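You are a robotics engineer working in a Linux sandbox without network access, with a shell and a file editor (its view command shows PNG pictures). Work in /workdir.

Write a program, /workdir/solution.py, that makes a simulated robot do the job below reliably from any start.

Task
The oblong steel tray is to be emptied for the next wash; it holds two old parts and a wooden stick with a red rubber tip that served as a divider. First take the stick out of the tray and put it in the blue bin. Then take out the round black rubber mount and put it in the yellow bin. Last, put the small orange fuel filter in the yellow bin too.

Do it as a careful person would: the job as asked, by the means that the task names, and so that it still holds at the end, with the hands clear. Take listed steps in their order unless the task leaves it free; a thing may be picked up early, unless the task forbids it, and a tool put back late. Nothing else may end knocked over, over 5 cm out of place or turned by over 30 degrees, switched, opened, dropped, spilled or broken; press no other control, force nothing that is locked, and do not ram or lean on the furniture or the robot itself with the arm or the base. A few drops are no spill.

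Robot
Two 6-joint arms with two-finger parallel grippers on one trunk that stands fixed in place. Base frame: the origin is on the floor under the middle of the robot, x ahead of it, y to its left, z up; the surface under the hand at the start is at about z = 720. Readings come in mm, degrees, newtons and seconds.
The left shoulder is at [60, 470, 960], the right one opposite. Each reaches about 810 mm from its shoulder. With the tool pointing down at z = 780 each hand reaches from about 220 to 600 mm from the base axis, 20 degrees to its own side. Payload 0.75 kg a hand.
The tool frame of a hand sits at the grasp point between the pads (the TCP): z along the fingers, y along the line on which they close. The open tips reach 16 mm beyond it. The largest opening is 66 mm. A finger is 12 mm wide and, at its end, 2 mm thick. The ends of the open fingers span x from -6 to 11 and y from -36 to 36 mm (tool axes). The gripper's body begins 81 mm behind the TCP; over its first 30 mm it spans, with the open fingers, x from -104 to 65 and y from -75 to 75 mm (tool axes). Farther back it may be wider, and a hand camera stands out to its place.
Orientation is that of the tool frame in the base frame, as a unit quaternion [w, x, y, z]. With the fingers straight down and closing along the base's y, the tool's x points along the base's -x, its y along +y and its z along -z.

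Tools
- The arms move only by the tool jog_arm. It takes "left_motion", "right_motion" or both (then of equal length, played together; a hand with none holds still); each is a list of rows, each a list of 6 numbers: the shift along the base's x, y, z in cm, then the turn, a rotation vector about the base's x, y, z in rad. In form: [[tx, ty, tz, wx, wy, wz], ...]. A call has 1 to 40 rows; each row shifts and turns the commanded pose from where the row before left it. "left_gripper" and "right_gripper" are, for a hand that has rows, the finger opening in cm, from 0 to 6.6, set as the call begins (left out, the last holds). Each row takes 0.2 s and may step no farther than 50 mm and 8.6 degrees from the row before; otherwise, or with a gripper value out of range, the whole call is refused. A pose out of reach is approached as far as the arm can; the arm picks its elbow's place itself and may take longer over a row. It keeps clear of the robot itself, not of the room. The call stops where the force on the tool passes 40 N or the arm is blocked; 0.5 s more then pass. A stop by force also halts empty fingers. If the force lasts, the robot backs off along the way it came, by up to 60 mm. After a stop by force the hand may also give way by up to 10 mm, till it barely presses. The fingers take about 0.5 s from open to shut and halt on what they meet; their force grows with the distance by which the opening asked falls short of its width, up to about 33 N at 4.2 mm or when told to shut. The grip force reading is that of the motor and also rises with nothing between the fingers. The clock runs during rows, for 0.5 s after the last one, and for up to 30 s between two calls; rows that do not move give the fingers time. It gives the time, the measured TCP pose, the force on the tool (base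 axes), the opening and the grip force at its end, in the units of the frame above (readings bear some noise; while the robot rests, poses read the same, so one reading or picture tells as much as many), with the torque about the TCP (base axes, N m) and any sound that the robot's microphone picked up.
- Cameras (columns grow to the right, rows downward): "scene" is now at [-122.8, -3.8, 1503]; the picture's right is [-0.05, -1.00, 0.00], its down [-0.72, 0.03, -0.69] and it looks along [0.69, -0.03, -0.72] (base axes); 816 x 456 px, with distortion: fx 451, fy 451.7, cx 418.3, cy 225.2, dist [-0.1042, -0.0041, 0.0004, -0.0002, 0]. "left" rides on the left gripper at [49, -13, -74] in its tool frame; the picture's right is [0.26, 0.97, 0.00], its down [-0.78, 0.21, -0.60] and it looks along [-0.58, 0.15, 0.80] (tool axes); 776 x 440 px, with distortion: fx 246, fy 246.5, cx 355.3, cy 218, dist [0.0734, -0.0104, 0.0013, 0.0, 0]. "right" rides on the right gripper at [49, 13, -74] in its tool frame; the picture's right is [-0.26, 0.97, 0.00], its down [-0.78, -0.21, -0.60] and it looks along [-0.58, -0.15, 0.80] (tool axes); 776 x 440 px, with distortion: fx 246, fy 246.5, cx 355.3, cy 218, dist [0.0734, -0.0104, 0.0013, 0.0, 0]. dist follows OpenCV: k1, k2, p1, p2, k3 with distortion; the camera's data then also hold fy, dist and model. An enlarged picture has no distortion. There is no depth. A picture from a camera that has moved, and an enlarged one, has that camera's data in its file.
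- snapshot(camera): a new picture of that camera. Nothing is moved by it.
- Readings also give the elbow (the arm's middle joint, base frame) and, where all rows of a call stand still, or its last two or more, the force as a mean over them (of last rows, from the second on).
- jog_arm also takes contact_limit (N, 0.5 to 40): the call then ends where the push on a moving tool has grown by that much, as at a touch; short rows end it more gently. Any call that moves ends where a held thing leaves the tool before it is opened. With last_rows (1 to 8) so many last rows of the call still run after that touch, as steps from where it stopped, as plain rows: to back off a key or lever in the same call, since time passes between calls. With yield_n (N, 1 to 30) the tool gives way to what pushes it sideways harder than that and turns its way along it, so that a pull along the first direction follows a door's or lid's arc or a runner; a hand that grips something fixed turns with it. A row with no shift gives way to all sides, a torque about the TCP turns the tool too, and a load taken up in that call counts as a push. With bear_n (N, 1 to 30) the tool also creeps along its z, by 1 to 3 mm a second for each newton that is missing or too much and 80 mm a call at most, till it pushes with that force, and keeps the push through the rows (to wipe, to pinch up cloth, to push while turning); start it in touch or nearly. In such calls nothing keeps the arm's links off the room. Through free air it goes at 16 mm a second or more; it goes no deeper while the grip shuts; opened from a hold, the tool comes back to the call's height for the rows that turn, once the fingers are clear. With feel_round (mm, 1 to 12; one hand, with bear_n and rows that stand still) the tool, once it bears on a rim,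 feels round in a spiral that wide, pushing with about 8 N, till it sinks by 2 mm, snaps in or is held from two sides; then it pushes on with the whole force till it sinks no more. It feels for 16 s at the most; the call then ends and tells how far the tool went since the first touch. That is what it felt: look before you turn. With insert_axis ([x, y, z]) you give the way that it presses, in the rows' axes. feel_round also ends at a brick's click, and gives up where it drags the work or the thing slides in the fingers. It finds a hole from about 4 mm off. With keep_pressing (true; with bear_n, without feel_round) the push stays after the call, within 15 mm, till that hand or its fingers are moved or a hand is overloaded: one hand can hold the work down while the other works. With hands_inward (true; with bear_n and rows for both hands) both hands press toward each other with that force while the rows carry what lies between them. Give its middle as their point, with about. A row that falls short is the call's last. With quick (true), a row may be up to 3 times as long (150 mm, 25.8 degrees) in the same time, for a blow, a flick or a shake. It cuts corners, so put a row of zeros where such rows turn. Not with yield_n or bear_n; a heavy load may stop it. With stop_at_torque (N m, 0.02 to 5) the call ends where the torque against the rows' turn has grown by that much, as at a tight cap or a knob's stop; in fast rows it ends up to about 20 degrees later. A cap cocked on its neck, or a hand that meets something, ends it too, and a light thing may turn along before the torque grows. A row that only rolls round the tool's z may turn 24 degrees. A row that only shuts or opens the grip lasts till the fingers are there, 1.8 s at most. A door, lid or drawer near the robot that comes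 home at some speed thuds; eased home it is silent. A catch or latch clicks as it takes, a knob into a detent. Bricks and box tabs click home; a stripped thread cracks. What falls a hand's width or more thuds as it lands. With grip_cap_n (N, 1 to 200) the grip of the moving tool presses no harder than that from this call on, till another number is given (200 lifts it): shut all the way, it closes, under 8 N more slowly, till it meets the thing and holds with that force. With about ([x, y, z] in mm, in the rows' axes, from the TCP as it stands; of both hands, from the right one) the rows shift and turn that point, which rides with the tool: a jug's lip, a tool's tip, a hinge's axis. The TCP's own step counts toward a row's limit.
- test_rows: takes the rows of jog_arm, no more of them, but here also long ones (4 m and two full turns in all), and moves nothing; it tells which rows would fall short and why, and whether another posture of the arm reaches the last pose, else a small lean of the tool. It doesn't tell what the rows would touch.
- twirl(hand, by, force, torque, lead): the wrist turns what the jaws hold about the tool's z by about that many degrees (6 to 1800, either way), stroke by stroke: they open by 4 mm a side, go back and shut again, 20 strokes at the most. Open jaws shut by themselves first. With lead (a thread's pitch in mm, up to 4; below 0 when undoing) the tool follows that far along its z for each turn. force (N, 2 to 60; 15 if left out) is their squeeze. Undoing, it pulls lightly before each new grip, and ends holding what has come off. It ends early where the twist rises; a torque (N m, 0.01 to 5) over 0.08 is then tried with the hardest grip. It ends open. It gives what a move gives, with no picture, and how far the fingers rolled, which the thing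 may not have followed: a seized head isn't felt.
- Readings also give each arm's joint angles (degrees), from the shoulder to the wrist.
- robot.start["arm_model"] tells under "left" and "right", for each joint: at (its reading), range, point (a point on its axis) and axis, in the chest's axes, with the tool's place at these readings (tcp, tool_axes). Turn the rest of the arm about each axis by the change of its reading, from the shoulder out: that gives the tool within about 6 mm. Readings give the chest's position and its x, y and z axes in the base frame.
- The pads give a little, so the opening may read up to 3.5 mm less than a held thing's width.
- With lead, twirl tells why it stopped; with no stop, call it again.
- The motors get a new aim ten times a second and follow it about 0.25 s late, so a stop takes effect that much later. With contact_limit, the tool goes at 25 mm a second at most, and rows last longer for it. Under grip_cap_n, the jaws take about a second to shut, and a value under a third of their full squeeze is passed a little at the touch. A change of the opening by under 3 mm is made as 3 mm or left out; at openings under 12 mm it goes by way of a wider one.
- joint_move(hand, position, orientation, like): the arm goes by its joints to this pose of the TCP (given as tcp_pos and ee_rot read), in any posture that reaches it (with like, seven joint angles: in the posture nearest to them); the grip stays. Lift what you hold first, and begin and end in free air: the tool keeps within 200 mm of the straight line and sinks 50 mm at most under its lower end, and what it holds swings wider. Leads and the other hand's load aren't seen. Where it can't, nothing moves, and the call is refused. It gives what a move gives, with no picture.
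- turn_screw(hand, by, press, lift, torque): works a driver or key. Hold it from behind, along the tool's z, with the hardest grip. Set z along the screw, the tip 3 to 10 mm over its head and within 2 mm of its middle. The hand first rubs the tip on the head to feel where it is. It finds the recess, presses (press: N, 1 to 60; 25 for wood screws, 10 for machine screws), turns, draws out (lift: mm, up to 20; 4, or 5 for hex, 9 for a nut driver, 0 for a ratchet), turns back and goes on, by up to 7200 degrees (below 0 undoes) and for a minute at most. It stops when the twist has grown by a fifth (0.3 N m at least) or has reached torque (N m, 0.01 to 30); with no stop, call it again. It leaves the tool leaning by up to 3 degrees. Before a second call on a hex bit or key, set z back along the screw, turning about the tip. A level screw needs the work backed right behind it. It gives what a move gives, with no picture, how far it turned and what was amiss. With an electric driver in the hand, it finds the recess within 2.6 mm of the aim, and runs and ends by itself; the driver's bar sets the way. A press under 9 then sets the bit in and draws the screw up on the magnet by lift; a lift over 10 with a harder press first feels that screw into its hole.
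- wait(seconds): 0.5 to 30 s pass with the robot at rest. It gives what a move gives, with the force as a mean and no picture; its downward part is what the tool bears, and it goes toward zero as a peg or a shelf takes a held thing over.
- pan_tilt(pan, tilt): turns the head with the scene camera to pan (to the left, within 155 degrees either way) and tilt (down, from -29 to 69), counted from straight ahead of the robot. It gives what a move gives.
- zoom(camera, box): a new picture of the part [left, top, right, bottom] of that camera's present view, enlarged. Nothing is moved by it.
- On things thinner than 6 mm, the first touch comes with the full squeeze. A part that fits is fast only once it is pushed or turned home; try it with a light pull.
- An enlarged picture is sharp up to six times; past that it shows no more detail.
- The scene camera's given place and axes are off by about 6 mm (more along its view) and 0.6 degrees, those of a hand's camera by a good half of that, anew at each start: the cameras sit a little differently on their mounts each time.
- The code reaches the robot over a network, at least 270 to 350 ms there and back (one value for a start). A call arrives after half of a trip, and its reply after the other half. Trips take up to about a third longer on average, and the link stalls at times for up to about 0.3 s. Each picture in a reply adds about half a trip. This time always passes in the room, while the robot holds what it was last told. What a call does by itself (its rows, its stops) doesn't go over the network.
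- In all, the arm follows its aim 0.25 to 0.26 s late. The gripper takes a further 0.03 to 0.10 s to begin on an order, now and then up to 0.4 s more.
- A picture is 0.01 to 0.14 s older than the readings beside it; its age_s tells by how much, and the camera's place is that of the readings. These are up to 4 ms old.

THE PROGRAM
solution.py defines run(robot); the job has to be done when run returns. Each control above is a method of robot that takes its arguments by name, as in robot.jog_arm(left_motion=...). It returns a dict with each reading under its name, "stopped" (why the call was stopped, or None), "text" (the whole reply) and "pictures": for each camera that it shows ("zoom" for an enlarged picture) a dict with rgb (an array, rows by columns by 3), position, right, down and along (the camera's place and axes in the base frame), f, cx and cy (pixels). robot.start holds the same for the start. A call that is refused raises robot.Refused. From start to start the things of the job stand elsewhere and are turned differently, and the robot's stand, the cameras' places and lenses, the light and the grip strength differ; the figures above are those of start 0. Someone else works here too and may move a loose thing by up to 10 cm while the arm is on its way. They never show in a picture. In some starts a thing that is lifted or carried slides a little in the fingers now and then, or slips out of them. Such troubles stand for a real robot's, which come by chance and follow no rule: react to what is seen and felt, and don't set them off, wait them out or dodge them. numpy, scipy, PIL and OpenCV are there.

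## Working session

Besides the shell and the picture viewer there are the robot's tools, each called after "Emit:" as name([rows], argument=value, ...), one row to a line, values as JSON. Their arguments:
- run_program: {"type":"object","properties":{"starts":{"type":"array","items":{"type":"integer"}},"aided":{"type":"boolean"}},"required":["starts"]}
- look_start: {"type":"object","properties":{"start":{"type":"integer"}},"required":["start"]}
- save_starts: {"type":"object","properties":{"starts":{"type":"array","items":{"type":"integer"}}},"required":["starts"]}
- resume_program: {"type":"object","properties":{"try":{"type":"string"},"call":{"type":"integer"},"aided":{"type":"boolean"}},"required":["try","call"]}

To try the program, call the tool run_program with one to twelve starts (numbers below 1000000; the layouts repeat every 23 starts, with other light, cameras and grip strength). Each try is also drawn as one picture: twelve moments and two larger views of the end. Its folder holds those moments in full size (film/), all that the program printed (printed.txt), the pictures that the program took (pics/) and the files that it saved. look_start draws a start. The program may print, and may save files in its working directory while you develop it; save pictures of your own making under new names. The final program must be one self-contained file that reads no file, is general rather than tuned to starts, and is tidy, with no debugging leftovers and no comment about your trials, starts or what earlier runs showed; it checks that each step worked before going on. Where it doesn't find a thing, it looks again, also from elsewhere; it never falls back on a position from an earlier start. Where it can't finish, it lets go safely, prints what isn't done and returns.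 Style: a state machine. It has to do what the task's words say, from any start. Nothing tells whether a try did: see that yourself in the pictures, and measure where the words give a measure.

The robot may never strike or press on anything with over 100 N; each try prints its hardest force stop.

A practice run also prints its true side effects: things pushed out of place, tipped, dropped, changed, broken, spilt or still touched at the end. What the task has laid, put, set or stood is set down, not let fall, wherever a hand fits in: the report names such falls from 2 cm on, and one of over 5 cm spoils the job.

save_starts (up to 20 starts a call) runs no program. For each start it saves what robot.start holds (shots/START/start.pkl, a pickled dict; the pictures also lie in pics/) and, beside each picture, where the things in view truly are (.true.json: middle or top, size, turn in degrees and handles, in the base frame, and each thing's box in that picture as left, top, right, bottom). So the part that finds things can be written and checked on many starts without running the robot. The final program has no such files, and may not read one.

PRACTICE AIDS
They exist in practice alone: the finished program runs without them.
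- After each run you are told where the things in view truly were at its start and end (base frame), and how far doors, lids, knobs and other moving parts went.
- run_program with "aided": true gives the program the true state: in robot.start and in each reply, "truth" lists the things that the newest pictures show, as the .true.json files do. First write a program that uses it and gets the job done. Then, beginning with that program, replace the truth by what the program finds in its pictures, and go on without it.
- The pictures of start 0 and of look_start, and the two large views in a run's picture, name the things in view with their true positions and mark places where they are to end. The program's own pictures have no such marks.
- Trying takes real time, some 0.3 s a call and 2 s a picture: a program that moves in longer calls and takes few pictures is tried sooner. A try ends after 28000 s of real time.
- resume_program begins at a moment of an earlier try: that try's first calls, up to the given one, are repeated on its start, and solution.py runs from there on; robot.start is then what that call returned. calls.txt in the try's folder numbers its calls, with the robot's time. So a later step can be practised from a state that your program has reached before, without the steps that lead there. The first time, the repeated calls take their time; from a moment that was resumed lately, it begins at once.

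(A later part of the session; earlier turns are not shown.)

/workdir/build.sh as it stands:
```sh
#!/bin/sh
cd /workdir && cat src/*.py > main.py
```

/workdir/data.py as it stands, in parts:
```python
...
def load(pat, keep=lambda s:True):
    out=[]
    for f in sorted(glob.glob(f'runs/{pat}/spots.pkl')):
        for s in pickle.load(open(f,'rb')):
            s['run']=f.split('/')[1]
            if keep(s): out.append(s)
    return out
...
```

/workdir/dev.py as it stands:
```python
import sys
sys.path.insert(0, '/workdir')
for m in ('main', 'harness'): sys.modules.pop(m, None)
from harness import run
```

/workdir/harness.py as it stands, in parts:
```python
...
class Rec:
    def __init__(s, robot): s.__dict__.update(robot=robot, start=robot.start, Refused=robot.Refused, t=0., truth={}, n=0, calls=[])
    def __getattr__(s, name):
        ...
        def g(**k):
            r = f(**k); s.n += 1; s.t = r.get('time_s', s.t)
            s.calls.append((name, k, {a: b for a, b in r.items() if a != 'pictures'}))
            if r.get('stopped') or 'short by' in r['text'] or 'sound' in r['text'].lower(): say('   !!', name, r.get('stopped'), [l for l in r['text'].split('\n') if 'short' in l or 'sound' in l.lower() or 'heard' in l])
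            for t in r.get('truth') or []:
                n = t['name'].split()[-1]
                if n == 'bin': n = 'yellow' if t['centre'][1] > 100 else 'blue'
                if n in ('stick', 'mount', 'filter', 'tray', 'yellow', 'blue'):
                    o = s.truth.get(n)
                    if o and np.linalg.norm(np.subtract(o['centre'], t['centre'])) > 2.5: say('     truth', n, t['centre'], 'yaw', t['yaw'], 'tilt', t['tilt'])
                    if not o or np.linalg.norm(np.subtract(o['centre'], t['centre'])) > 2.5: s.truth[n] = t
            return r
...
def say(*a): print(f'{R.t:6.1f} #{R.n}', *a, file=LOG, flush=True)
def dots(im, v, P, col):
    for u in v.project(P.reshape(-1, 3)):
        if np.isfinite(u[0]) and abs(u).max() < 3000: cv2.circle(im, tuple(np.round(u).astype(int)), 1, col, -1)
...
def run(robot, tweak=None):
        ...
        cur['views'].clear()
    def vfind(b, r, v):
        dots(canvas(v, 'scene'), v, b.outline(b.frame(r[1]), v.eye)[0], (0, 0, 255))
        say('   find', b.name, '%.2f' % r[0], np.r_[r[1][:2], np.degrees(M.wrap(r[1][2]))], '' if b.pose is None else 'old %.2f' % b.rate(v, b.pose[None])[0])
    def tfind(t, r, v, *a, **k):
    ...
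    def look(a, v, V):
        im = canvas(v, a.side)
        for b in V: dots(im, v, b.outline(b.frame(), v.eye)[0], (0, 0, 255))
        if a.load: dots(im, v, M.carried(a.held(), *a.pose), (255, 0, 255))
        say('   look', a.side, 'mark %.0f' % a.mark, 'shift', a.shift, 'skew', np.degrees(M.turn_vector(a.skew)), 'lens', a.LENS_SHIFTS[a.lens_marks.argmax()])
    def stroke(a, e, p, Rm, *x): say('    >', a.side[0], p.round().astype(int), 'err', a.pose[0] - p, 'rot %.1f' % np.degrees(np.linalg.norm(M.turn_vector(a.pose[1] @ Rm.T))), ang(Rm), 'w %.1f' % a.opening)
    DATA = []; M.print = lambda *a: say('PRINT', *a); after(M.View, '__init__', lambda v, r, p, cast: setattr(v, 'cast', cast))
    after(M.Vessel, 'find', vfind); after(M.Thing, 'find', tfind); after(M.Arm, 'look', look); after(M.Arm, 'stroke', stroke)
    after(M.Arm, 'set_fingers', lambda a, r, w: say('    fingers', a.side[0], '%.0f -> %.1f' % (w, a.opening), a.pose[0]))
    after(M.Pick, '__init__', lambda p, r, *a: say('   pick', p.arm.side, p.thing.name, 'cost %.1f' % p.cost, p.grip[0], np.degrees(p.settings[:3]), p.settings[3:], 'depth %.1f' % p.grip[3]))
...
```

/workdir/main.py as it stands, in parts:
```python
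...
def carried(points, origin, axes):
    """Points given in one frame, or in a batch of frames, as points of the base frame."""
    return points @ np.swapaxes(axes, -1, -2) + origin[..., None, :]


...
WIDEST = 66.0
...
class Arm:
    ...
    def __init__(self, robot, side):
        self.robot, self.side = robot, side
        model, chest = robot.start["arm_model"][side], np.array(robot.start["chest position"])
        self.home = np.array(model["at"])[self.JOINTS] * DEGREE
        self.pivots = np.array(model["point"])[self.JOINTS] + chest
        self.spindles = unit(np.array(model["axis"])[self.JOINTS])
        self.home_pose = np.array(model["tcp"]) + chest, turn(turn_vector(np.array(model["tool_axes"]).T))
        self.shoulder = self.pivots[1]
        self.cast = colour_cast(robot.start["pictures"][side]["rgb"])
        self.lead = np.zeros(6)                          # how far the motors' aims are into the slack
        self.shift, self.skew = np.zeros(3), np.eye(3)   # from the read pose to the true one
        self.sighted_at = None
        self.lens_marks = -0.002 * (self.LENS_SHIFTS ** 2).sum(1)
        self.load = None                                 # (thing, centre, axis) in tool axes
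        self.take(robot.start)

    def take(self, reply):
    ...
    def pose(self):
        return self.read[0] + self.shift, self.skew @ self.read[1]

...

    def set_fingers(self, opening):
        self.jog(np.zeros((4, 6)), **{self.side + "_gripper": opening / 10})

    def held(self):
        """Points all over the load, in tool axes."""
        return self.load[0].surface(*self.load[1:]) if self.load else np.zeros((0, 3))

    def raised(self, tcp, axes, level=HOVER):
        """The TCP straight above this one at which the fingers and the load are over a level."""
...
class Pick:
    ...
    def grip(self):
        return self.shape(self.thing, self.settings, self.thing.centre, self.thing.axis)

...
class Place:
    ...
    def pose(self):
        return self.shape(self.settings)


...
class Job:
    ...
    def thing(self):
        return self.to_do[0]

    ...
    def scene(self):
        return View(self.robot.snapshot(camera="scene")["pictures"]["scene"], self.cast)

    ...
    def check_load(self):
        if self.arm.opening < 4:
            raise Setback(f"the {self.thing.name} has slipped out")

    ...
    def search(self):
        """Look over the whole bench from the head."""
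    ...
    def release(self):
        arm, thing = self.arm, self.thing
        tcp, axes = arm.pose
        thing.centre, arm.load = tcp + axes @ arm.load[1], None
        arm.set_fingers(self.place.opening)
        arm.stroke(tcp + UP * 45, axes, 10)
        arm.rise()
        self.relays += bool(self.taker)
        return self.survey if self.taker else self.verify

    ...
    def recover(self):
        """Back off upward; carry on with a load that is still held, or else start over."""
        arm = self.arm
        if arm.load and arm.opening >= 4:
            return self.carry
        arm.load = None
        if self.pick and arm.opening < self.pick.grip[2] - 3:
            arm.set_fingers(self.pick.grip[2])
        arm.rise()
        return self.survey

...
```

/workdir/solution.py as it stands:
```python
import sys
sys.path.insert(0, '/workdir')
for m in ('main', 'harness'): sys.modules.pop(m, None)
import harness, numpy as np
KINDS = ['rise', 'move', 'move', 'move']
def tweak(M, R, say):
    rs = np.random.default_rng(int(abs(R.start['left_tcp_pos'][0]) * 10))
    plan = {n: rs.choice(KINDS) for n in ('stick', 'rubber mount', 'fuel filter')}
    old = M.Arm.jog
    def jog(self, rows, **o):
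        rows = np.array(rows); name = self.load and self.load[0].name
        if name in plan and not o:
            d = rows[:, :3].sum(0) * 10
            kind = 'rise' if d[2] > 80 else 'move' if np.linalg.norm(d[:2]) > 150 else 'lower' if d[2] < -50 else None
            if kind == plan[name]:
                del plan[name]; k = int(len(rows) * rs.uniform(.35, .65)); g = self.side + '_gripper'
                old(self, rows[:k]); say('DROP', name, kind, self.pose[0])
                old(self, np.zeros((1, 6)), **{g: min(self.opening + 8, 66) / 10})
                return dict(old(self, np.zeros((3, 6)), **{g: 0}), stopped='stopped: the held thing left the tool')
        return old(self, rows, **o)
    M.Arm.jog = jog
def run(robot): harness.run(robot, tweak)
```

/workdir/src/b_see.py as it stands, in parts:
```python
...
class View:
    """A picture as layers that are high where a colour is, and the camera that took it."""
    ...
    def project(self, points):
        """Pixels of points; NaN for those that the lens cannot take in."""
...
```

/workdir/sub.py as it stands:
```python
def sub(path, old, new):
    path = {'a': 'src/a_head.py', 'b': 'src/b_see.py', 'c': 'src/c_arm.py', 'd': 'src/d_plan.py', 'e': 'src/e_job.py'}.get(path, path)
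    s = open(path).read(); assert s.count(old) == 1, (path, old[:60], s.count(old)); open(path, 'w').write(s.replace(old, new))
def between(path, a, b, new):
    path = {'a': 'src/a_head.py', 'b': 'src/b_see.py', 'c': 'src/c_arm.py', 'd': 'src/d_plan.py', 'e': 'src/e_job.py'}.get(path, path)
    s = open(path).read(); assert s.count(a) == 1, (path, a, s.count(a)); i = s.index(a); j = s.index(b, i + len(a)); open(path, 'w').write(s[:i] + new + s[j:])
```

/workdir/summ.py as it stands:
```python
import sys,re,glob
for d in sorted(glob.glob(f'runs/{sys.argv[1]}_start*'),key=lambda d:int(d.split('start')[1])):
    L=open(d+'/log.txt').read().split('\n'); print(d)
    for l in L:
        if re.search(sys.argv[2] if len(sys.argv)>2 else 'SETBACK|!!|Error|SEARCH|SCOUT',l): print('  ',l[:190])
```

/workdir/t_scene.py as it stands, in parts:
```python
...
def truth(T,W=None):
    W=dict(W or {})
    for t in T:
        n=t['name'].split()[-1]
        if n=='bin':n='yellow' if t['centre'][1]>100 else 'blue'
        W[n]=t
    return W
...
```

View /workdir/v/m.png

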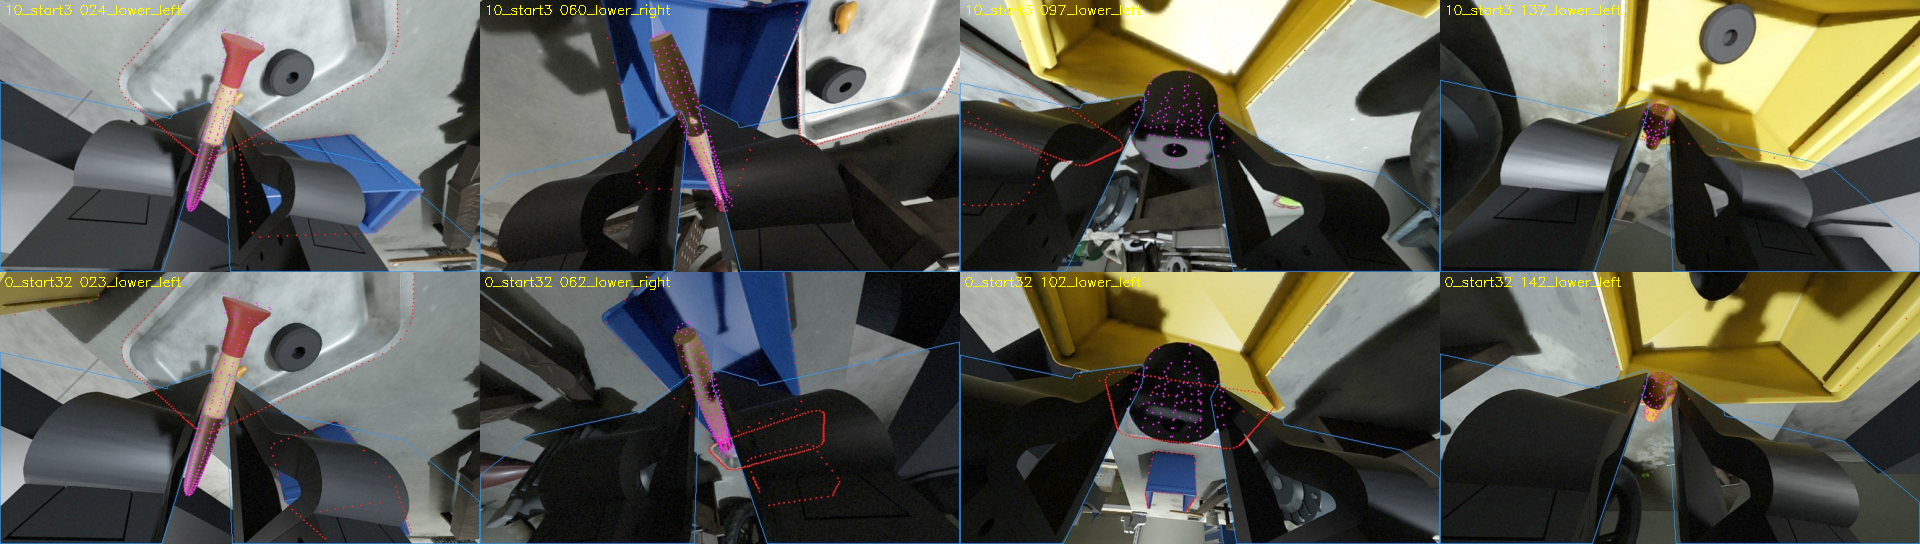

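```bash
cd /workdir && python - <<'EOF'
from sub import *
sub('e','''        arm.load = None
        if self.pick and arm.opening < self.pick.grip[2] - 3:
            arm.set_fingers(self.pick.grip[2])
''','''        if arm.squeezing:
            arm.set_fingers(arm.opening + 12)
''')
sub('e','''        if arm.load and arm.opening >= 4:
            return self.carry
''','''        arm.jog(np.zeros((3, 6)))
        if arm.holding:
            return self.carry
''')
sub('e','''            if arm.load and arm.opening >= 4:
''','''            if arm.holding:
''')
sub('e','''            arm.load = None
            arm.set_fingers(min(arm.opening + 16, WIDEST))
''','''            arm.set_fingers(arm.opening + 16)
''')
sub('e','''        if self.arm.opening < 4:
''','''        if not self.arm.holding:
''')
sub('e','''        thing.centre, arm.load = tcp + axes @ arm.load[1], None
''','''        thing.centre = tcp + axes @ arm.load[1]
''')
sub('c','''    def set_fingers(self, opening):
        self.jog(np.zeros((4, 6)), **{self.side + "_gripper": opening / 10})
''','''    def set_fingers(self, opening):
        self.load, self.squeezing = None, opening == 0
        self.jog(np.zeros((4, 6)), **{self.side + "_gripper": min(opening, WIDEST) / 10})

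    @property
    def holding(self):
        return self.load is not None and self.opening > self.load[0].radii.min()
''')
sub('c','''        self.load = None                                 # (thing, centre, axis) in tool axes
''','''        self.load = None                                 # (thing, centre, axis) in tool axes
        self.squeezing = False
''')
sub('harness.py','''        if a.load: dots(im, v, M.carried(a.held(), *a.pose), (255, 0, 255))
''','''        if a.load:
            dots(im, v, M.carried(a.held(), *a.pose), (255, 0, 255)); t = R.now.get(a.load[0].name.split()[-1])
            if t and R.offset is not None:
                ax = a.pose[1] @ a.load[2]; e = (np.array(t['centre']) + R.offset - a.pose[0]) @ a.pose[1] - a.load[1]
                say('   held', a.load[0].name.split()[-1], 'err', e, 'tilt %.0f vs %d' % (np.degrees(np.arccos(ax[2])), t['tilt']))
''')
sub('harness.py',"truth={}, n=0,","truth={}, now={}, offset=None, n=0,")
sub('harness.py',"                    o = s.truth.get(n)\n","                    o = s.truth.get(n); s.now[n] = t\n")
sub('harness.py',"    def vfind(b, r, v):\n","    def vfind(b, r, v):\n        if R.offset is None and 'tray' in R.now: R.offset = np.r_[r[1][:2] - R.now['tray']['centre'][:2], 0]\n")
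EOF
./build.sh; cp dev.py solution.py
```

```text
(no output)
```

Emit:
run_program(starts=[1058,2049,3040,4031,5022,6013,7004,8005,9006,10007,11008,12009], aided=true)

```text
start 1058: the program ran to its end; ended at 325 s after 164 calls; force stops 0; side effects: none; picture: runs/012_start1058/film.png
truly, at the start (base frame, mm): lapping stick middle [467.0, 84.0, 733.0], turned -90.0 degrees; parts bin middle [318.0, -219.0, 782.0], turned -1.0 degrees; rubber engine mount middle [471.0, 21.0, 744.0], turned -90.0 degrees; parts bin middle [471.0, 406.0, 782.0], turned -18.0 degrees; orange fuel filter middle [387.0, 29.0, 733.0], turned -90.0 degrees; steel wash tray middle [420.0, 60.0, 741.0], turned -90.0 degrees; T-handle scraper middle [782.0, 99.0, 914.0], turned 177.0 degrees; cylinder head middle [800.0, 233.0, 960.0], turned -90.0 degrees; cream-handled pick middle [785.0, 73.0, 913.0], turned -6.0 degrees; split pin middle [677.0, 155.0, 721.0], turned -152.0 degrees
truly, at the end (base frame, mm): lapping stick middle [295.0, -230.0, 733.0], turned -166.0 degrees; parts bin middle [319.0, -219.0, 783.0], turned -1.0 degrees; rubber engine mount middle [487.0, 403.0, 744.0], turned -28.0 degrees; parts bin middle [471.0, 406.0, 782.0], turned -18.0 degrees; orange fuel filter middle [476.0, 341.0, 734.0], turned -109.0 degrees
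truly, parts that move: scooter wheel turns from 0 (shut) to 360 (open) degrees: 0 at the start, 0 to 0 on the way, 0 at the end
t=325 picks=4 setbacks=0 left=0

start 2049: the program ran to its end; ended at 355 s after 168 calls; force stops 0; side effects: none; picture: runs/012_start2049/film.png
truly, at the start (base frame, mm): lapping stick middle [517.0, 84.0, 733.0], turned -90.0 degrees; parts bin middle [431.0, -178.0, 782.0], turned 88.0 degrees; rubber engine mount middle [521.0, 21.0, 744.0], turned -90.0 degrees; parts bin middle [512.0, 348.0, 782.0], turned 95.0 degrees; orange fuel filter middle [437.0, 29.0, 733.0], turned -90.0 degrees; steel wash tray middle [470.0, 60.0, 741.0], turned -90.0 degrees; T-handle scraper middle [832.0, 99.0, 914.0], turned 177.0 degrees
truly, at the end (base frame, mm): lapping stick middle [436.0, -162.0, 733.0], turned 70.0 degrees; parts bin middle [431.0, -178.0, 783.0], turned 88.0 degrees; rubber engine mount middle [519.0, 305.0, 744.0], turned -107.0 degrees; parts bin middle [513.0, 346.0, 782.0], turned 95.0 degrees; orange fuel filter middle [509.0, 372.0, 733.0], turned 5.0 degrees
t=355 picks=4 setbacks=0 left=0

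start 3040: the program ran to its end; ended at 355 s after 171 calls; force stops 0; side effects: none; picture: runs/012_start3040/film.png
truly, at the start (base frame, mm): lapping stick middle [467.0, 84.0, 733.0], turned -90.0 degrees; parts bin middle [386.0, -285.0, 782.0], turned -147.0 degrees; rubber engine mount middle [471.0, 21.0, 744.0], turned -90.0 degrees; parts bin middle [338.0, 312.0, 782.0], turned 173.0 degrees; orange fuel filter middle [387.0, 29.0, 733.0], turned -90.0 degrees; steel wash tray middle [420.0, 60.0, 741.0], turned -90.0 degrees; T-handle scraper middle [782.0, 99.0, 914.0], turned 177.0 degrees; cylinder head middle [800.0, 233.0, 960.0], turned -90.0 degrees; cream-handled pick middle [785.0, 73.0, 913.0], turned -6.0 degrees
truly, at the end (base frame, mm): lapping stick middle [398.0, -275.0, 733.0], turned 53.0 degrees; parts bin middle [386.0, -285.0, 783.0], turned -147.0 degrees; rubber engine mount middle [357.0, 311.0, 744.0], turned -39.0 degrees; parts bin middle [340.0, 312.0, 782.0], turned 173.0 degrees; orange fuel filter middle [368.0, 377.0, 734.0], turned -94.0 degrees
t=355 picks=4 setbacks=0 left=0

start 4031: the program ran to its end; ended at 329 s after 159 calls; force stops 0; side effects: none; picture: runs/012_start4031/film.png
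truly, at the start (base frame, mm): lapping stick middle [467.0, 84.0, 733.0], turned -90.0 degrees; parts bin middle [321.0, -268.0, 782.0], turned -164.0 degrees; rubber engine mount middle [471.0, 21.0, 744.0], turned -90.0 degrees; parts bin middle [515.0, 322.0, 782.0], turned 131.0 degrees; orange fuel filter middle [387.0, 29.0, 733.0], turned -90.0 degrees; steel wash tray middle [420.0, 60.0, 741.0], turned -90.0 degrees; T-handle scraper middle [782.0, 99.0, 914.0], turned 177.0 degrees; small rag middle [748.0, -204.0, 898.0], its own corners [[687.0, -173.0, 891.0], [709.0, -247.0, 877.0], [809.0, -234.0, 909.0], [790.0, -155.0, 901.0]], 79% lying open
truly, at the end (base frame, mm): lapping stick middle [325.0, -254.0, 733.0], turned 40.0 degrees; parts bin middle [321.0, -268.0, 783.0], turned -164.0 degrees; rubber engine mount middle [540.0, 309.0, 744.0], turned -63.0 degrees; parts bin middle [515.0, 322.0, 782.0], turned 131.0 degrees; orange fuel filter middle [549.0, 379.0, 733.0], turned 21.0 degrees
truly, parts that move: scooter wheel turns from 0 (shut) to 360 (open) degrees: 0 at the start, 0 to 0 on the way, 0 at the end
t=329 picks=4 setbacks=0 left=0

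start 5022: the program ran to its end; ended at 243 s after 123 calls; force stops 0; side effects: none; picture: runs/012_start5022/film.png
truly, at the start (base frame, mm): lapping stick middle [467.0, 34.0, 733.0], turned -90.0 degrees; parts bin middle [396.0, -235.0, 782.0], turned -105.0 degrees; rubber engine mount middle [471.0, -29.0, 744.0], turned -90.0 degrees; parts bin middle [433.0, 290.0, 782.0], turned 70.0 degrees; orange fuel filter middle [387.0, -21.0, 733.0], turned -90.0 degrees; steel wash tray middle [420.0, 10.0, 741.0], turned -90.0 degrees
truly, at the end (base frame, mm): lapping stick middle [400.0, -224.0, 733.0], turned -89.0 degrees; parts bin middle [396.0, -235.0, 783.0], turned -105.0 degrees; rubber engine mount middle [427.0, 263.0, 744.0], turned -126.0 degrees; parts bin middle [434.0, 289.0, 782.0], turned 71.0 degrees; orange fuel filter middle [500.0, 286.0, 733.0], turned -36.0 degrees; hammer middle [329.0, 726.0, 738.0], turned 113.0 degrees
t=243 picks=3 setbacks=0 left=0

start 6013: the program ran to its end; ended at 326 s after 162 calls; force stops 0; side effects: none; picture: runs/012_start6013/film.png
truly, at the start (base frame, mm): lapping stick middle [467.0, 84.0, 733.0], turned -90.0 degrees; parts bin middle [351.0, -266.0, 782.0], turned -157.0 degrees; rubber engine mount middle [471.0, 21.0, 744.0], turned -90.0 degrees; parts bin middle [425.0, 409.0, 782.0], turned -63.0 degrees; orange fuel filter middle [387.0, 29.0, 733.0], turned -90.0 degrees; steel wash tray middle [420.0, 60.0, 741.0], turned -90.0 degrees; small rag middle [748.0, -204.0, 898.0], its own corners [[687.0, -173.0, 891.0], [709.0, -247.0, 877.0], [809.0, -234.0, 909.0], [790.0, -155.0, 901.0]], 79% lying open; T-handle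 scraper middle [782.0, 99.0, 914.0], turned 177.0 degrees
truly, at the end (base frame, mm): lapping stick middle [341.0, -261.0, 733.0], turned 9.0 degrees; parts bin middle [351.0, -266.0, 783.0], turned -157.0 degrees; rubber engine mount middle [413.0, 372.0, 744.0], turned -73.0 degrees; parts bin middle [425.0, 409.0, 782.0], turned -63.0 degrees; orange fuel filter middle [416.0, 436.0, 733.0], turned 16.0 degrees
t=326 picks=4 setbacks=0 left=0

start 7004: the program ran to its end; ended at 369 s after 179 calls; force stops 0; side effects: none; picture: runs/012_start7004/film.png
truly, at the start (base frame, mm): lapping stick middle [417.0, 84.0, 733.0], turned -90.0 degrees; parts bin middle [399.0, -187.0, 782.0], turned 31.0 degrees; rubber engine mount middle [421.0, 21.0, 744.0], turned -90.0 degrees; parts bin middle [422.0, 300.0, 782.0], turned 12.0 degrees; orange fuel filter middle [337.0, 29.0, 733.0], turned -90.0 degrees; steel wash tray middle [370.0, 60.0, 741.0], turned -90.0 degrees; small rag middle [698.0, -204.0, 898.0], its own corners [[637.0, -173.0, 891.0], [659.0, -247.0, 877.0], [759.0, -234.0, 909.0], [740.0, -155.0, 901.0]], 79% lying open; narrow oily rag middle [717.0, -104.0, 901.0], its own corners [[641.0, -115.0, 887.0], [712.0, -181.0, 896.0], [787.0, -97.0, 921.0], [713.0, -31.0, 916.0]], 76% lying open; T-handle scraper middle [732.0, 99.0, 914.0], turned 177.0 degrees; cream-handled pick middle [735.0, 73.0, 913.0], turned -6.0 degrees
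truly, at the end (base frame, mm): lapping stick middle [413.0, -181.0, 733.0], turned 13.0 degrees; parts bin middle [399.0, -187.0, 783.0], turned 31.0 degrees; rubber engine mount middle [444.0, 306.0, 744.0], turned -24.0 degrees; parts bin middle [422.0, 300.0, 782.0], turned 12.0 degrees; orange fuel filter middle [410.0, 248.0, 733.0], turned 113.0 degrees
t=369 picks=4 setbacks=2 left=0

start 8005: the program ran to its end; ended at 340 s after 169 calls; force stops 0; side effects: none; picture: runs/012_start8005/film.png
truly, at the start (base frame, mm): lapping stick middle [517.0, 134.0, 733.0], turned -90.0 degrees; parts bin middle [371.0, -102.0, 782.0], turned -77.0 degrees; rubber engine mount middle [521.0, 71.0, 744.0], turned -90.0 degrees; parts bin middle [548.0, 360.0, 782.0], turned -175.0 degrees; orange fuel filter middle [437.0, 79.0, 733.0], turned -90.0 degrees; steel wash tray middle [470.0, 110.0, 741.0], turned -90.0 degrees
truly, at the end (base frame, mm): lapping stick middle [366.0, -148.0, 733.0], turned -85.0 degrees; parts bin middle [371.0, -102.0, 783.0], turned -77.0 degrees; rubber engine mount middle [526.0, 329.0, 744.0], turned -175.0 degrees; parts bin middle [547.0, 357.0, 782.0], turned -175.0 degrees; orange fuel filter middle [576.0, 396.0, 733.0], turned -63.0 degrees
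t=340 picks=4 setbacks=0 left=0

start 9006: the program ran to its end; ended at 359 s after 171 calls; force stops 0; side effects: none; picture: runs/012_start9006/film.png
truly, at the start (base frame, mm): lapping stick middle [467.0, 134.0, 733.0], turned -90.0 degrees; parts bin middle [414.0, -176.0, 782.0], turned 178.0 degrees; rubber engine mount middle [471.0, 71.0, 744.0], turned -90.0 degrees; parts bin middle [451.0, 378.0, 782.0], turned -173.0 degrees; orange fuel filter middle [387.0, 79.0, 733.0], turned -90.0 degrees; steel wash tray middle [420.0, 110.0, 741.0], turned -90.0 degrees; T-handle scraper middle [782.0, 149.0, 914.0], turned 177.0 degrees; cylinder head middle [800.0, 283.0, 960.0], turned -90.0 degrees; cream-handled pick middle [785.0, 123.0, 913.0], turned -6.0 degrees; split pin middle [677.0, 205.0, 721.0], turned -152.0 degrees
truly, at the end (base frame, mm): lapping stick middle [395.0, -175.0, 733.0], turned -167.0 degrees; parts bin middle [414.0, -176.0, 783.0], turned 178.0 degrees; rubber engine mount middle [473.0, 375.0, 744.0], turned 3.0 degrees; parts bin middle [452.0, 378.0, 782.0], turned -173.0 degrees; orange fuel filter middle [470.0, 444.0, 733.0], turned -79.0 degrees
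t=359 picks=4 setbacks=1 left=0

start 10007: the program ran to its end; ended at 373 s after 175 calls; force stops 0; side effects: none; picture: runs/012_start10007/film.png
truly, at the start (base frame, mm): lapping stick middle [517.0, 84.0, 733.0], turned -90.0 degrees; parts bin middle [431.0, -178.0, 782.0], turned 88.0 degrees; rubber engine mount middle [521.0, 21.0, 744.0], turned -90.0 degrees; parts bin middle [512.0, 348.0, 782.0], turned 95.0 degrees; orange fuel filter middle [437.0, 29.0, 733.0], turned -90.0 degrees; steel wash tray middle [470.0, 60.0, 741.0], turned -90.0 degrees
truly, at the end (base frame, mm): lapping stick middle [448.0, -149.0, 733.0], turned 67.0 degrees; parts bin middle [431.0, -178.0, 783.0], turned 88.0 degrees; rubber engine mount middle [531.0, 318.0, 744.0], turned -167.0 degrees; parts bin middle [512.0, 348.0, 782.0], turned 95.0 degrees; orange fuel filter middle [558.0, 372.0, 733.0], turned -9.0 degrees
t=373 picks=4 setbacks=1 left=0

start 11008: the program ran to its end; ended at 367 s after 175 calls; force stops 0; side effects: none; picture: runs/012_start11008/film.png
truly, at the start (base frame, mm): lapping stick middle [417.0, 134.0, 733.0], turned -90.0 degrees; parts bin middle [329.0, -140.0, 782.0], turned 110.0 degrees; rubber engine mount middle [421.0, 71.0, 744.0], turned -90.0 degrees; parts bin middle [367.0, 440.0, 782.0], turned 138.0 degrees; orange fuel filter middle [337.0, 79.0, 733.0], turned -90.0 degrees; steel wash tray middle [370.0, 110.0, 741.0], turned -90.0 degrees; small rag middle [698.0, -154.0, 898.0], its own corners [[637.0, -123.0, 891.0], [659.0, -197.0, 877.0], [759.0, -184.0, 909.0], [740.0, -105.0, 901.0]], 79% lying open; narrow oily rag middle [717.0, -54.0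, 901.0], its own corners [[641.0, -65.0, 887.0], [712.0, -131.0, 896.0], [787.0, -47.0, 921.0], [713.0, 19.0, 916.0]], 76% lying open; T-handle scraper middle [732.0, 149.0, 914.0], turned 177.0 degrees; cream-handled pick middle [735.0, 123.0, 913.0], turned -6.0 degrees
truly, at the end (base frame, mm): lapping stick middle [382.0, -206.0, 733.0], turned -88.0 degrees; parts bin middle [363.0, -226.0, 783.0], turned 110.0 degrees; rubber engine mount middle [388.0, 421.0, 744.0], turned -44.0 degrees; parts bin middle [367.0, 440.0, 782.0], turned 138.0 degrees; orange fuel filter middle [376.0, 485.0, 734.0], turned 40.0 degrees
truly, parts that move: scooter wheel turns from 0 (shut) to 360 (open) degrees: 0 at the start, 0 to 0 on the way, 0 at the end
t=367 picks=4 setbacks=2 left=0

start 12009: the program ran to its end; ended at 304 s after 155 calls; force stops 0; side effects: none; picture: runs/012_start12009/film.png
truly, at the start (base frame, mm): lapping stick middle [467.0, 84.0, 733.0], turned -90.0 degrees; parts bin middle [399.0, -193.0, 782.0], turned -118.0 degrees; rubber engine mount middle [471.0, 21.0, 744.0], turned -90.0 degrees; parts bin middle [457.0, 411.0, 782.0], turned 122.0 degrees; orange fuel filter middle [387.0, 29.0, 733.0], turned -90.0 degrees; steel wash tray middle [420.0, 60.0, 741.0], turned -90.0 degrees
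truly, at the end (base frame, mm): lapping stick middle [402.0, -183.0, 733.0], turned -95.0 degrees; parts bin middle [399.0, -193.0, 783.0], turned -118.0 degrees; rubber engine mount middle [475.0, 395.0, 744.0], turned -66.0 degrees; parts bin middle [457.0, 411.0, 782.0], turned 122.0 degrees; orange fuel filter middle [507.0, 476.0, 734.0], turned 24.0 degrees
truly, parts that move: scooter wheel turns from 0 (shut) to 360 (open) degrees: 0 at the start, 0 to 0 on the way, 0 at the end
t=304 picks=4 setbacks=0 left=0
```

```bash
cd /workdir && python summ.py 012 'SETBACK|!!|Error|SEARCH|SCOUT|REPLAN' | cut -c1-200 | grep -B1 -v "^runs"; cat > held.py <<'EOF'
import sys,re,glob,numpy as np
for d in sorted(glob.glob(f'runs/{sys.argv[1]}_start*')):
    out=[];cur=[]
    for l in open(d+'/log.txt'):
        m=re.search(r'held (\w+) err \[(.*?)\] tilt (\S+) vs (\S+)',l)
        if m: cur.append([*map(float,m[2].split()),abs(abs(float(m[3])-90)-abs(float(m[4])-90))]); n=m[1]
        if 'RELEASE' in l and cur:
            c=np.median(cur,0); out.append('%s x%+.0f z%+.0f t%.0f'%(n[:2],c[0],c[2],c[3])); cur=[]
    print(d[9:].ljust(11),' | '.join(out))
EOF
python held.py 012
```

```text
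runs/012_start2049
     94.5 #43 REPLAN stick
runs/012_start3040
    188.8 #89 REPLAN rubber mount
    198.8 #92 REPLAN rubber mount
--
runs/012_start7004
     95.8 #46    SETBACK the stick is no longer where it was
    205.8 #100    SETBACK the hand does not see the rubber mount
--
runs/012_start9006
    107.9 #48    SETBACK the stick is no longer where it was
runs/012_start10007
    192.8 #87    SETBACK the rubber mount is no longer where it was
runs/012_start11008
    128.7 #57    SETBACK the blue bin has been moved
    197.1 #91    SETBACK the rubber mount is no longer where it was
start10007  st x+0 z+2 t1 | st x+0 z+7 t4 | mo x-1 z+3 t1 | fi x+2 z-1 t1
start1058   st x+5 z-2 t1 | st x+1 z+1 t1 | mo x+6 z-2 t1 | fi x-3 z-1 t1
start11008  st x+2 z+1 t0 | st x+6 z+2 t2 | mo x-10 z+4 t1 | fi x+5 z-4 t1
start12009  st x+2 z+1 t1 | st x+5 z+6 t0 | mo x-2 z+1 t2 | fi x+0 z-0 t1
start2049   st x+0 z+8 t10 | st x+2 z+8 t4 | mo x-9 z+3 t0 | fi x+4 z-1 t2
start3040   st x+2 z+2 t2 | st x-3 z+1 t0 | mo x+1 z+5 t1 | fi x+1 z+2 t2
start4031   st x+5 z-2 t0 | st x-4 z+1 t1 | mo x-6 z+3 t1 | fi x+0 z+1 t0
start5022   st x-5 z+3 t2 | mo x-1 z+2 t0 | fi x+2 z-0 t1
start6013   st x-1 z+1 t1 | st x+0 z+1 t3 | mo x-3 z+0 t0 | fi x-1 z-0 t3
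start7004   st x-3 z-0 t1 | st x-5 z+2 t2 | mo x-8 z+2 t0 | fi x+5 z-0 t1
start8005   st x+5 z-0 t0 | st x+5 z+5 t1 | mo x+5 z+2 t2 | fi x-6 z+0 t0
start9006   st x+3 z+4 t8 | st x+4 z+5 t5 | mo x-3 z-2 t1 | fi x-0 z+1 t1
```

```bash
cd /workdir && for s in 2049 9006; do sed -n '/GRASP stick/,/RELEASE/p' runs/012_start$s/log.txt | head -26 | grep -E "truth|held|fingers|> " | cut -c1-120 | head -14; echo; done; for s in 7004 9006; do grep -B7 'SETBACK' runs/012_start$s/log.txt | cut -c1-130; echo; done
```

```text
  33.4 #14     > l [475  72 750] err [-0.4  1.3 -0.5] rot 0.4 yaw 0 lean 9 w 39.1
  34.9 #15     > l [475  72 746] err [-0.4  0.   0. ] rot 0.2 yaw 0 lean 9 w 39.1
  36.5 #16     > l [475  72 742] err [ 0.8 -1.1  1.4] rot 0.2 yaw 0 lean 9 w 39.1
  38.0 #17     > l [475  72 740] err [ 0.9 -1.2  2.4] rot 0.3 yaw 0 lean 9 w 39.1
  39.4 #18     > l [475  71 744] err [-0.8  1.4 -0.7] rot 0.4 yaw 0 lean 9 w 39.1
  41.3 #19     fingers l 0 -> 13.3 [474.9  72.3 743.5]
  44.8 #20      truth stick [520.0, 81.0, 880.0] yaw -88.0 tilt 95
  44.8 #20     > l [475  72 900] err [ 2.7 -3.4 -5.6] rot 0.4 yaw 0 lean 9 w 12.9
  47.8 #21      truth stick [445.0, 87.0, 887.0] yaw -66.0 tilt 101
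  47.8 #21     > l [404  59 904] err [2.5 0.4 2.4] rot 1.3 yaw 20 lean 5 w 12.9
  47.8 #22    held stick err [0.7 2.4 6.9] tilt 92 vs 101
  53.1 #23      truth stick [437.0, 89.0, 778.0] yaw -65.0 tilt 104
  53.1 #23     > l [404  59 798] err [-3.4  1.8  2.1] rot 0.6 yaw 20 lean 5 w 12.9
  53.1 #24    held stick err [-0.5  2.4  8.5] tilt 94 vs 104

  32.0 #14     > l [433 131 749] err [-0.2  0.5 -0.9] rot 0.4 yaw -2 lean 5 w 39.0
  33.8 #15     > l [433 131 745] err [ 0.4  0.3 -0.4] rot 0.4 yaw -2 lean 5 w 39.0
  35.3 #16     > l [433 131 741] err [-1.2  0.4  1.1] rot 0.3 yaw -2 lean 5 w 39.0
  37.0 #17     > l [433 131 739] err [ 1.4 -1.2  3.5] rot 0.6 yaw -2 lean 5 w 39.4
  38.2 #18     > l [434 129 743] err [ 0.1  0.1 -0.8] rot 0.2 yaw -1 lean 5 w 38.7
  40.1 #19     fingers l 0 -> 13.1 [434.6 130.8 742.4]
  43.6 #20      truth stick [468.0, 136.0, 881.0] yaw -89.0 tilt 94
  43.6 #20     > l [435 131 899] err [ 0.2  0.1 -6.6] rot 1.0 yaw -1 lean 5 w 13.1
  51.1 #21      truth stick [375.0, 112.0, 884.0] yaw 138.0 tilt 98
  51.1 #21     > l [417 135 898] err [ 0.9  0.5 -0.4] rot 3.6 yaw -138 lean 6 w 13.0
  51.1 #22    held stick err [3.5 0.9 3.8] tilt 90 vs 98
  56.2 #23      truth stick [366.0, 110.0, 780.0] yaw 136.0 tilt 99
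  56.2 #23     > l [417 135 792] err [-2.5  0.4  1.4] rot 0.7 yaw -138 lean 6 w 13.0
  56.2 #24    held stick err [2.  0.4 4.2] tilt 91 vs 99

  90.6 #43     fingers r 39 -> 38.9 [268.5  49.9 900.4]
  90.6 #44    look right mark 78 shift [15.6 -3.9 -3.9] skew [-0.3  0.2 -3.7] lens [-4.  1. -1.]
  90.6 #44    spot stick 0.95 [361.4  88.  733.5] [1.  0.3 0. ]
  90.6 #44 ALIGN stick
  95.8 #45     > r [316  74 817] err [-2.3 -3.5 -3.3] rot 0.8 yaw 15 lean 14 w 38.9
  95.8 #46    look right mark 55 shift [17.1 -4.7 -2.4] skew [-0.2  0.6 -4. ] lens [-4.  1.  0.]
  95.8 #46    spot stick 0.83 [342.5  81.9 733.5] [-1.  -0.3  0. ]
  95.8 #46    SETBACK the stick is no longer where it was
--
 202.3 #97     > l [435  22 836] err [-2.9  1.7 -3.3] rot 0.5 yaw -78 lean 9 w 65.8
 202.3 #98    look left mark 64 shift [13.   1.7  2.2] skew [-0.7  0.1 -3.3] lens [-4.  0.  6.]
 202.3 #98    spot rubber mount 0.88 [434.6  24.1 744. ] [0. 0. 1.]
 205.8 #99      truth mount [428.0, 88.0, 744.0] yaw -81.0 tilt 0
 205.8 #99     > l [434  25 797] err [ 0.5 -0.8  1.8] rot 0.5 yaw -78 lean 9 w 65.8
 205.8 #100    look left mark 46 shift [12.5  2.5  1.6] skew [-0.5 -0.2 -3. ] lens [-4.  0.  6.]
 205.8 #100    spot rubber mount 0.63 [406.   7. 750.] [ 1. -0.  0.]
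 205.8 #100    SETBACK the hand does not see the rubber mount

 101.6 #44    spot stick 1.04 [385.8 104.1 733.5] [-0.7 -0.7  0. ]
 105.0 #45     > r [351  72 777] err [-0.7 -1.5  0.2] rot 0.4 yaw 42 lean 15 w 39.0
 105.0 #46    look right mark 56 shift [19.4 -6.7 -0.7] skew [ 0.1  2.3 -1.5] lens [-5. -3.  4.]
 105.0 #46    spot stick 1.03 [386.2 104.3 733.5] [-0.8 -0.7  0. ]
 107.9 #47     > r [351  73 777] err [-0.6 -1.2 -1. ] rot 0.2 yaw 41 lean 15 w 39.0
 107.9 #48    look right mark 55 shift [18.9 -7.3 -0. ] skew [ 0.4  2.5 -1.7] lens [-5. -3.  4.]
 107.9 #48    spot stick 0.92 [374.6  93.7 733.5] [0.8 0.7 0. ]
 107.9 #48    SETBACK the stick is no longer where it was
```

```bash
cd /workdir && python - <<'EOF'
import pickle,glob,numpy as np
for d in sorted(glob.glob('runs/012_*')):
    C=pickle.load(open(d+'/calls.pkl','rb')); out=[]; hold=None
    for n,k,r in C:
        if n!='jog_arm': continue
        for s in('left','right'):
            g=k.get(s+'_gripper')
            if g==0: hold=s; seq=[]
            elif g is not None and hold==s: out.append('%.0fN w%s'%(np.median([x[1] for x in seq]),'/'.join('%.1f'%x for x in (seq[0][0],seq[1][0],seq[-1][0])))); hold=None
        if hold: seq.append((r[hold+'_opening'],r[hold+'_gripper_force']))
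    print(d[9:].ljust(11),' | '.join(out))
EOF
```

```text
start10007  33N w12.9/12.9/12.9 | 33N w13.2/13.2/13.2 | 31N w50.5/50.5/50.5 | 33N w17.2/17.2/17.2
start1058   33N w12.9/12.9/12.9 | 33N w13.3/13.3/13.3 | 32N w49.8/49.8/49.8 | 33N w17.5/17.5/17.5
start11008  25N w13.0/13.0/13.0 | 25N w14.3/14.3/14.1 | 22N w50.6/50.6/49.7 | 25N w17.6/17.6/17.6
start12009  22N w13.0/13.0/13.0 | 22N w13.0/13.0/13.0 | 21N w51.2/51.1/51.1 | 22N w17.8/17.8/17.8
start2049   21N w13.3/12.9/12.9 | 21N w13.3/13.3/12.9 | 18N w51.3/50.7/50.7 | 21N w17.7/17.7/17.3
start3040   27N w13.0/13.0/13.0 | 27N w13.5/13.5/13.5 | 24N w50.5/50.2/50.2 | 27N w17.3/17.3/17.0
start4031   20N w13.0/13.0/13.0 | 20N w13.7/13.7/13.7 | 19N w51.8/51.8/51.8 | 20N w17.8/17.8/17.8
start5022   24N w13.0/13.0/13.0 | 22N w51.3/51.3/51.3 | 24N w17.6/17.6/17.6
start6013   26N w12.9/12.9/12.9 | 26N w13.8/13.8/13.8 | 25N w51.3/51.3/51.3 | 26N w17.7/17.7/17.7
start7004   33N w12.8/12.8/12.8 | 33N w12.8/12.8/12.8 | 31N w49.9/49.9/49.9 | 33N w17.4/17.4/17.4
start8005   33N w12.9/12.9/12.9 | 33N w13.4/13.4/13.4 | 32N w50.4/50.4/50.4 | 33N w17.4/17.4/17.4
start9006   21N w13.1/13.1/13.0 | 21N w13.8/13.8/13.8 | 19N w51.8/51.8/51.2 | 21N w17.8/17.3/17.1
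```

```bash
cd /workdir && ls runs/012_start11008/pics | grep scene.png | head -2; python - <<'EOF'
import json,cv2,numpy as np,main as M,glob
ims=[]
for f,tx in ((sorted(glob.glob('runs/012_start11008/pics/*scene.png'))[1],370),(sorted(glob.glob('runs/012_start11008/pics/*left.png'))[1],370)):
    j=json.load(open(f[:-3]+'json')); im=cv2.imread(f); j['rgb']=im[...,::-1].copy(); v=M.View(j,np.ones(3,np.float32))
    im=(255*(im/255)**0.6).astype(np.uint8)
    for x,z,c in ((tx+230,720,(0,255,0)),(tx+230,880,(0,0,255)),(tx-220,720,(255,0,0))):
        for u in v.project(np.c_[np.full(27,x),np.linspace(-600,700,27),np.full(27,z)]):
            if np.isfinite(u[0]): cv2.circle(im,tuple(u.round().astype(int)),2,c,-1)
    ims.append(cv2.resize(im,(816,456)))
cv2.imwrite('v/m.png',np.hstack(ims))
EOF
```

```text
000_scene.png
005_scene.png
```

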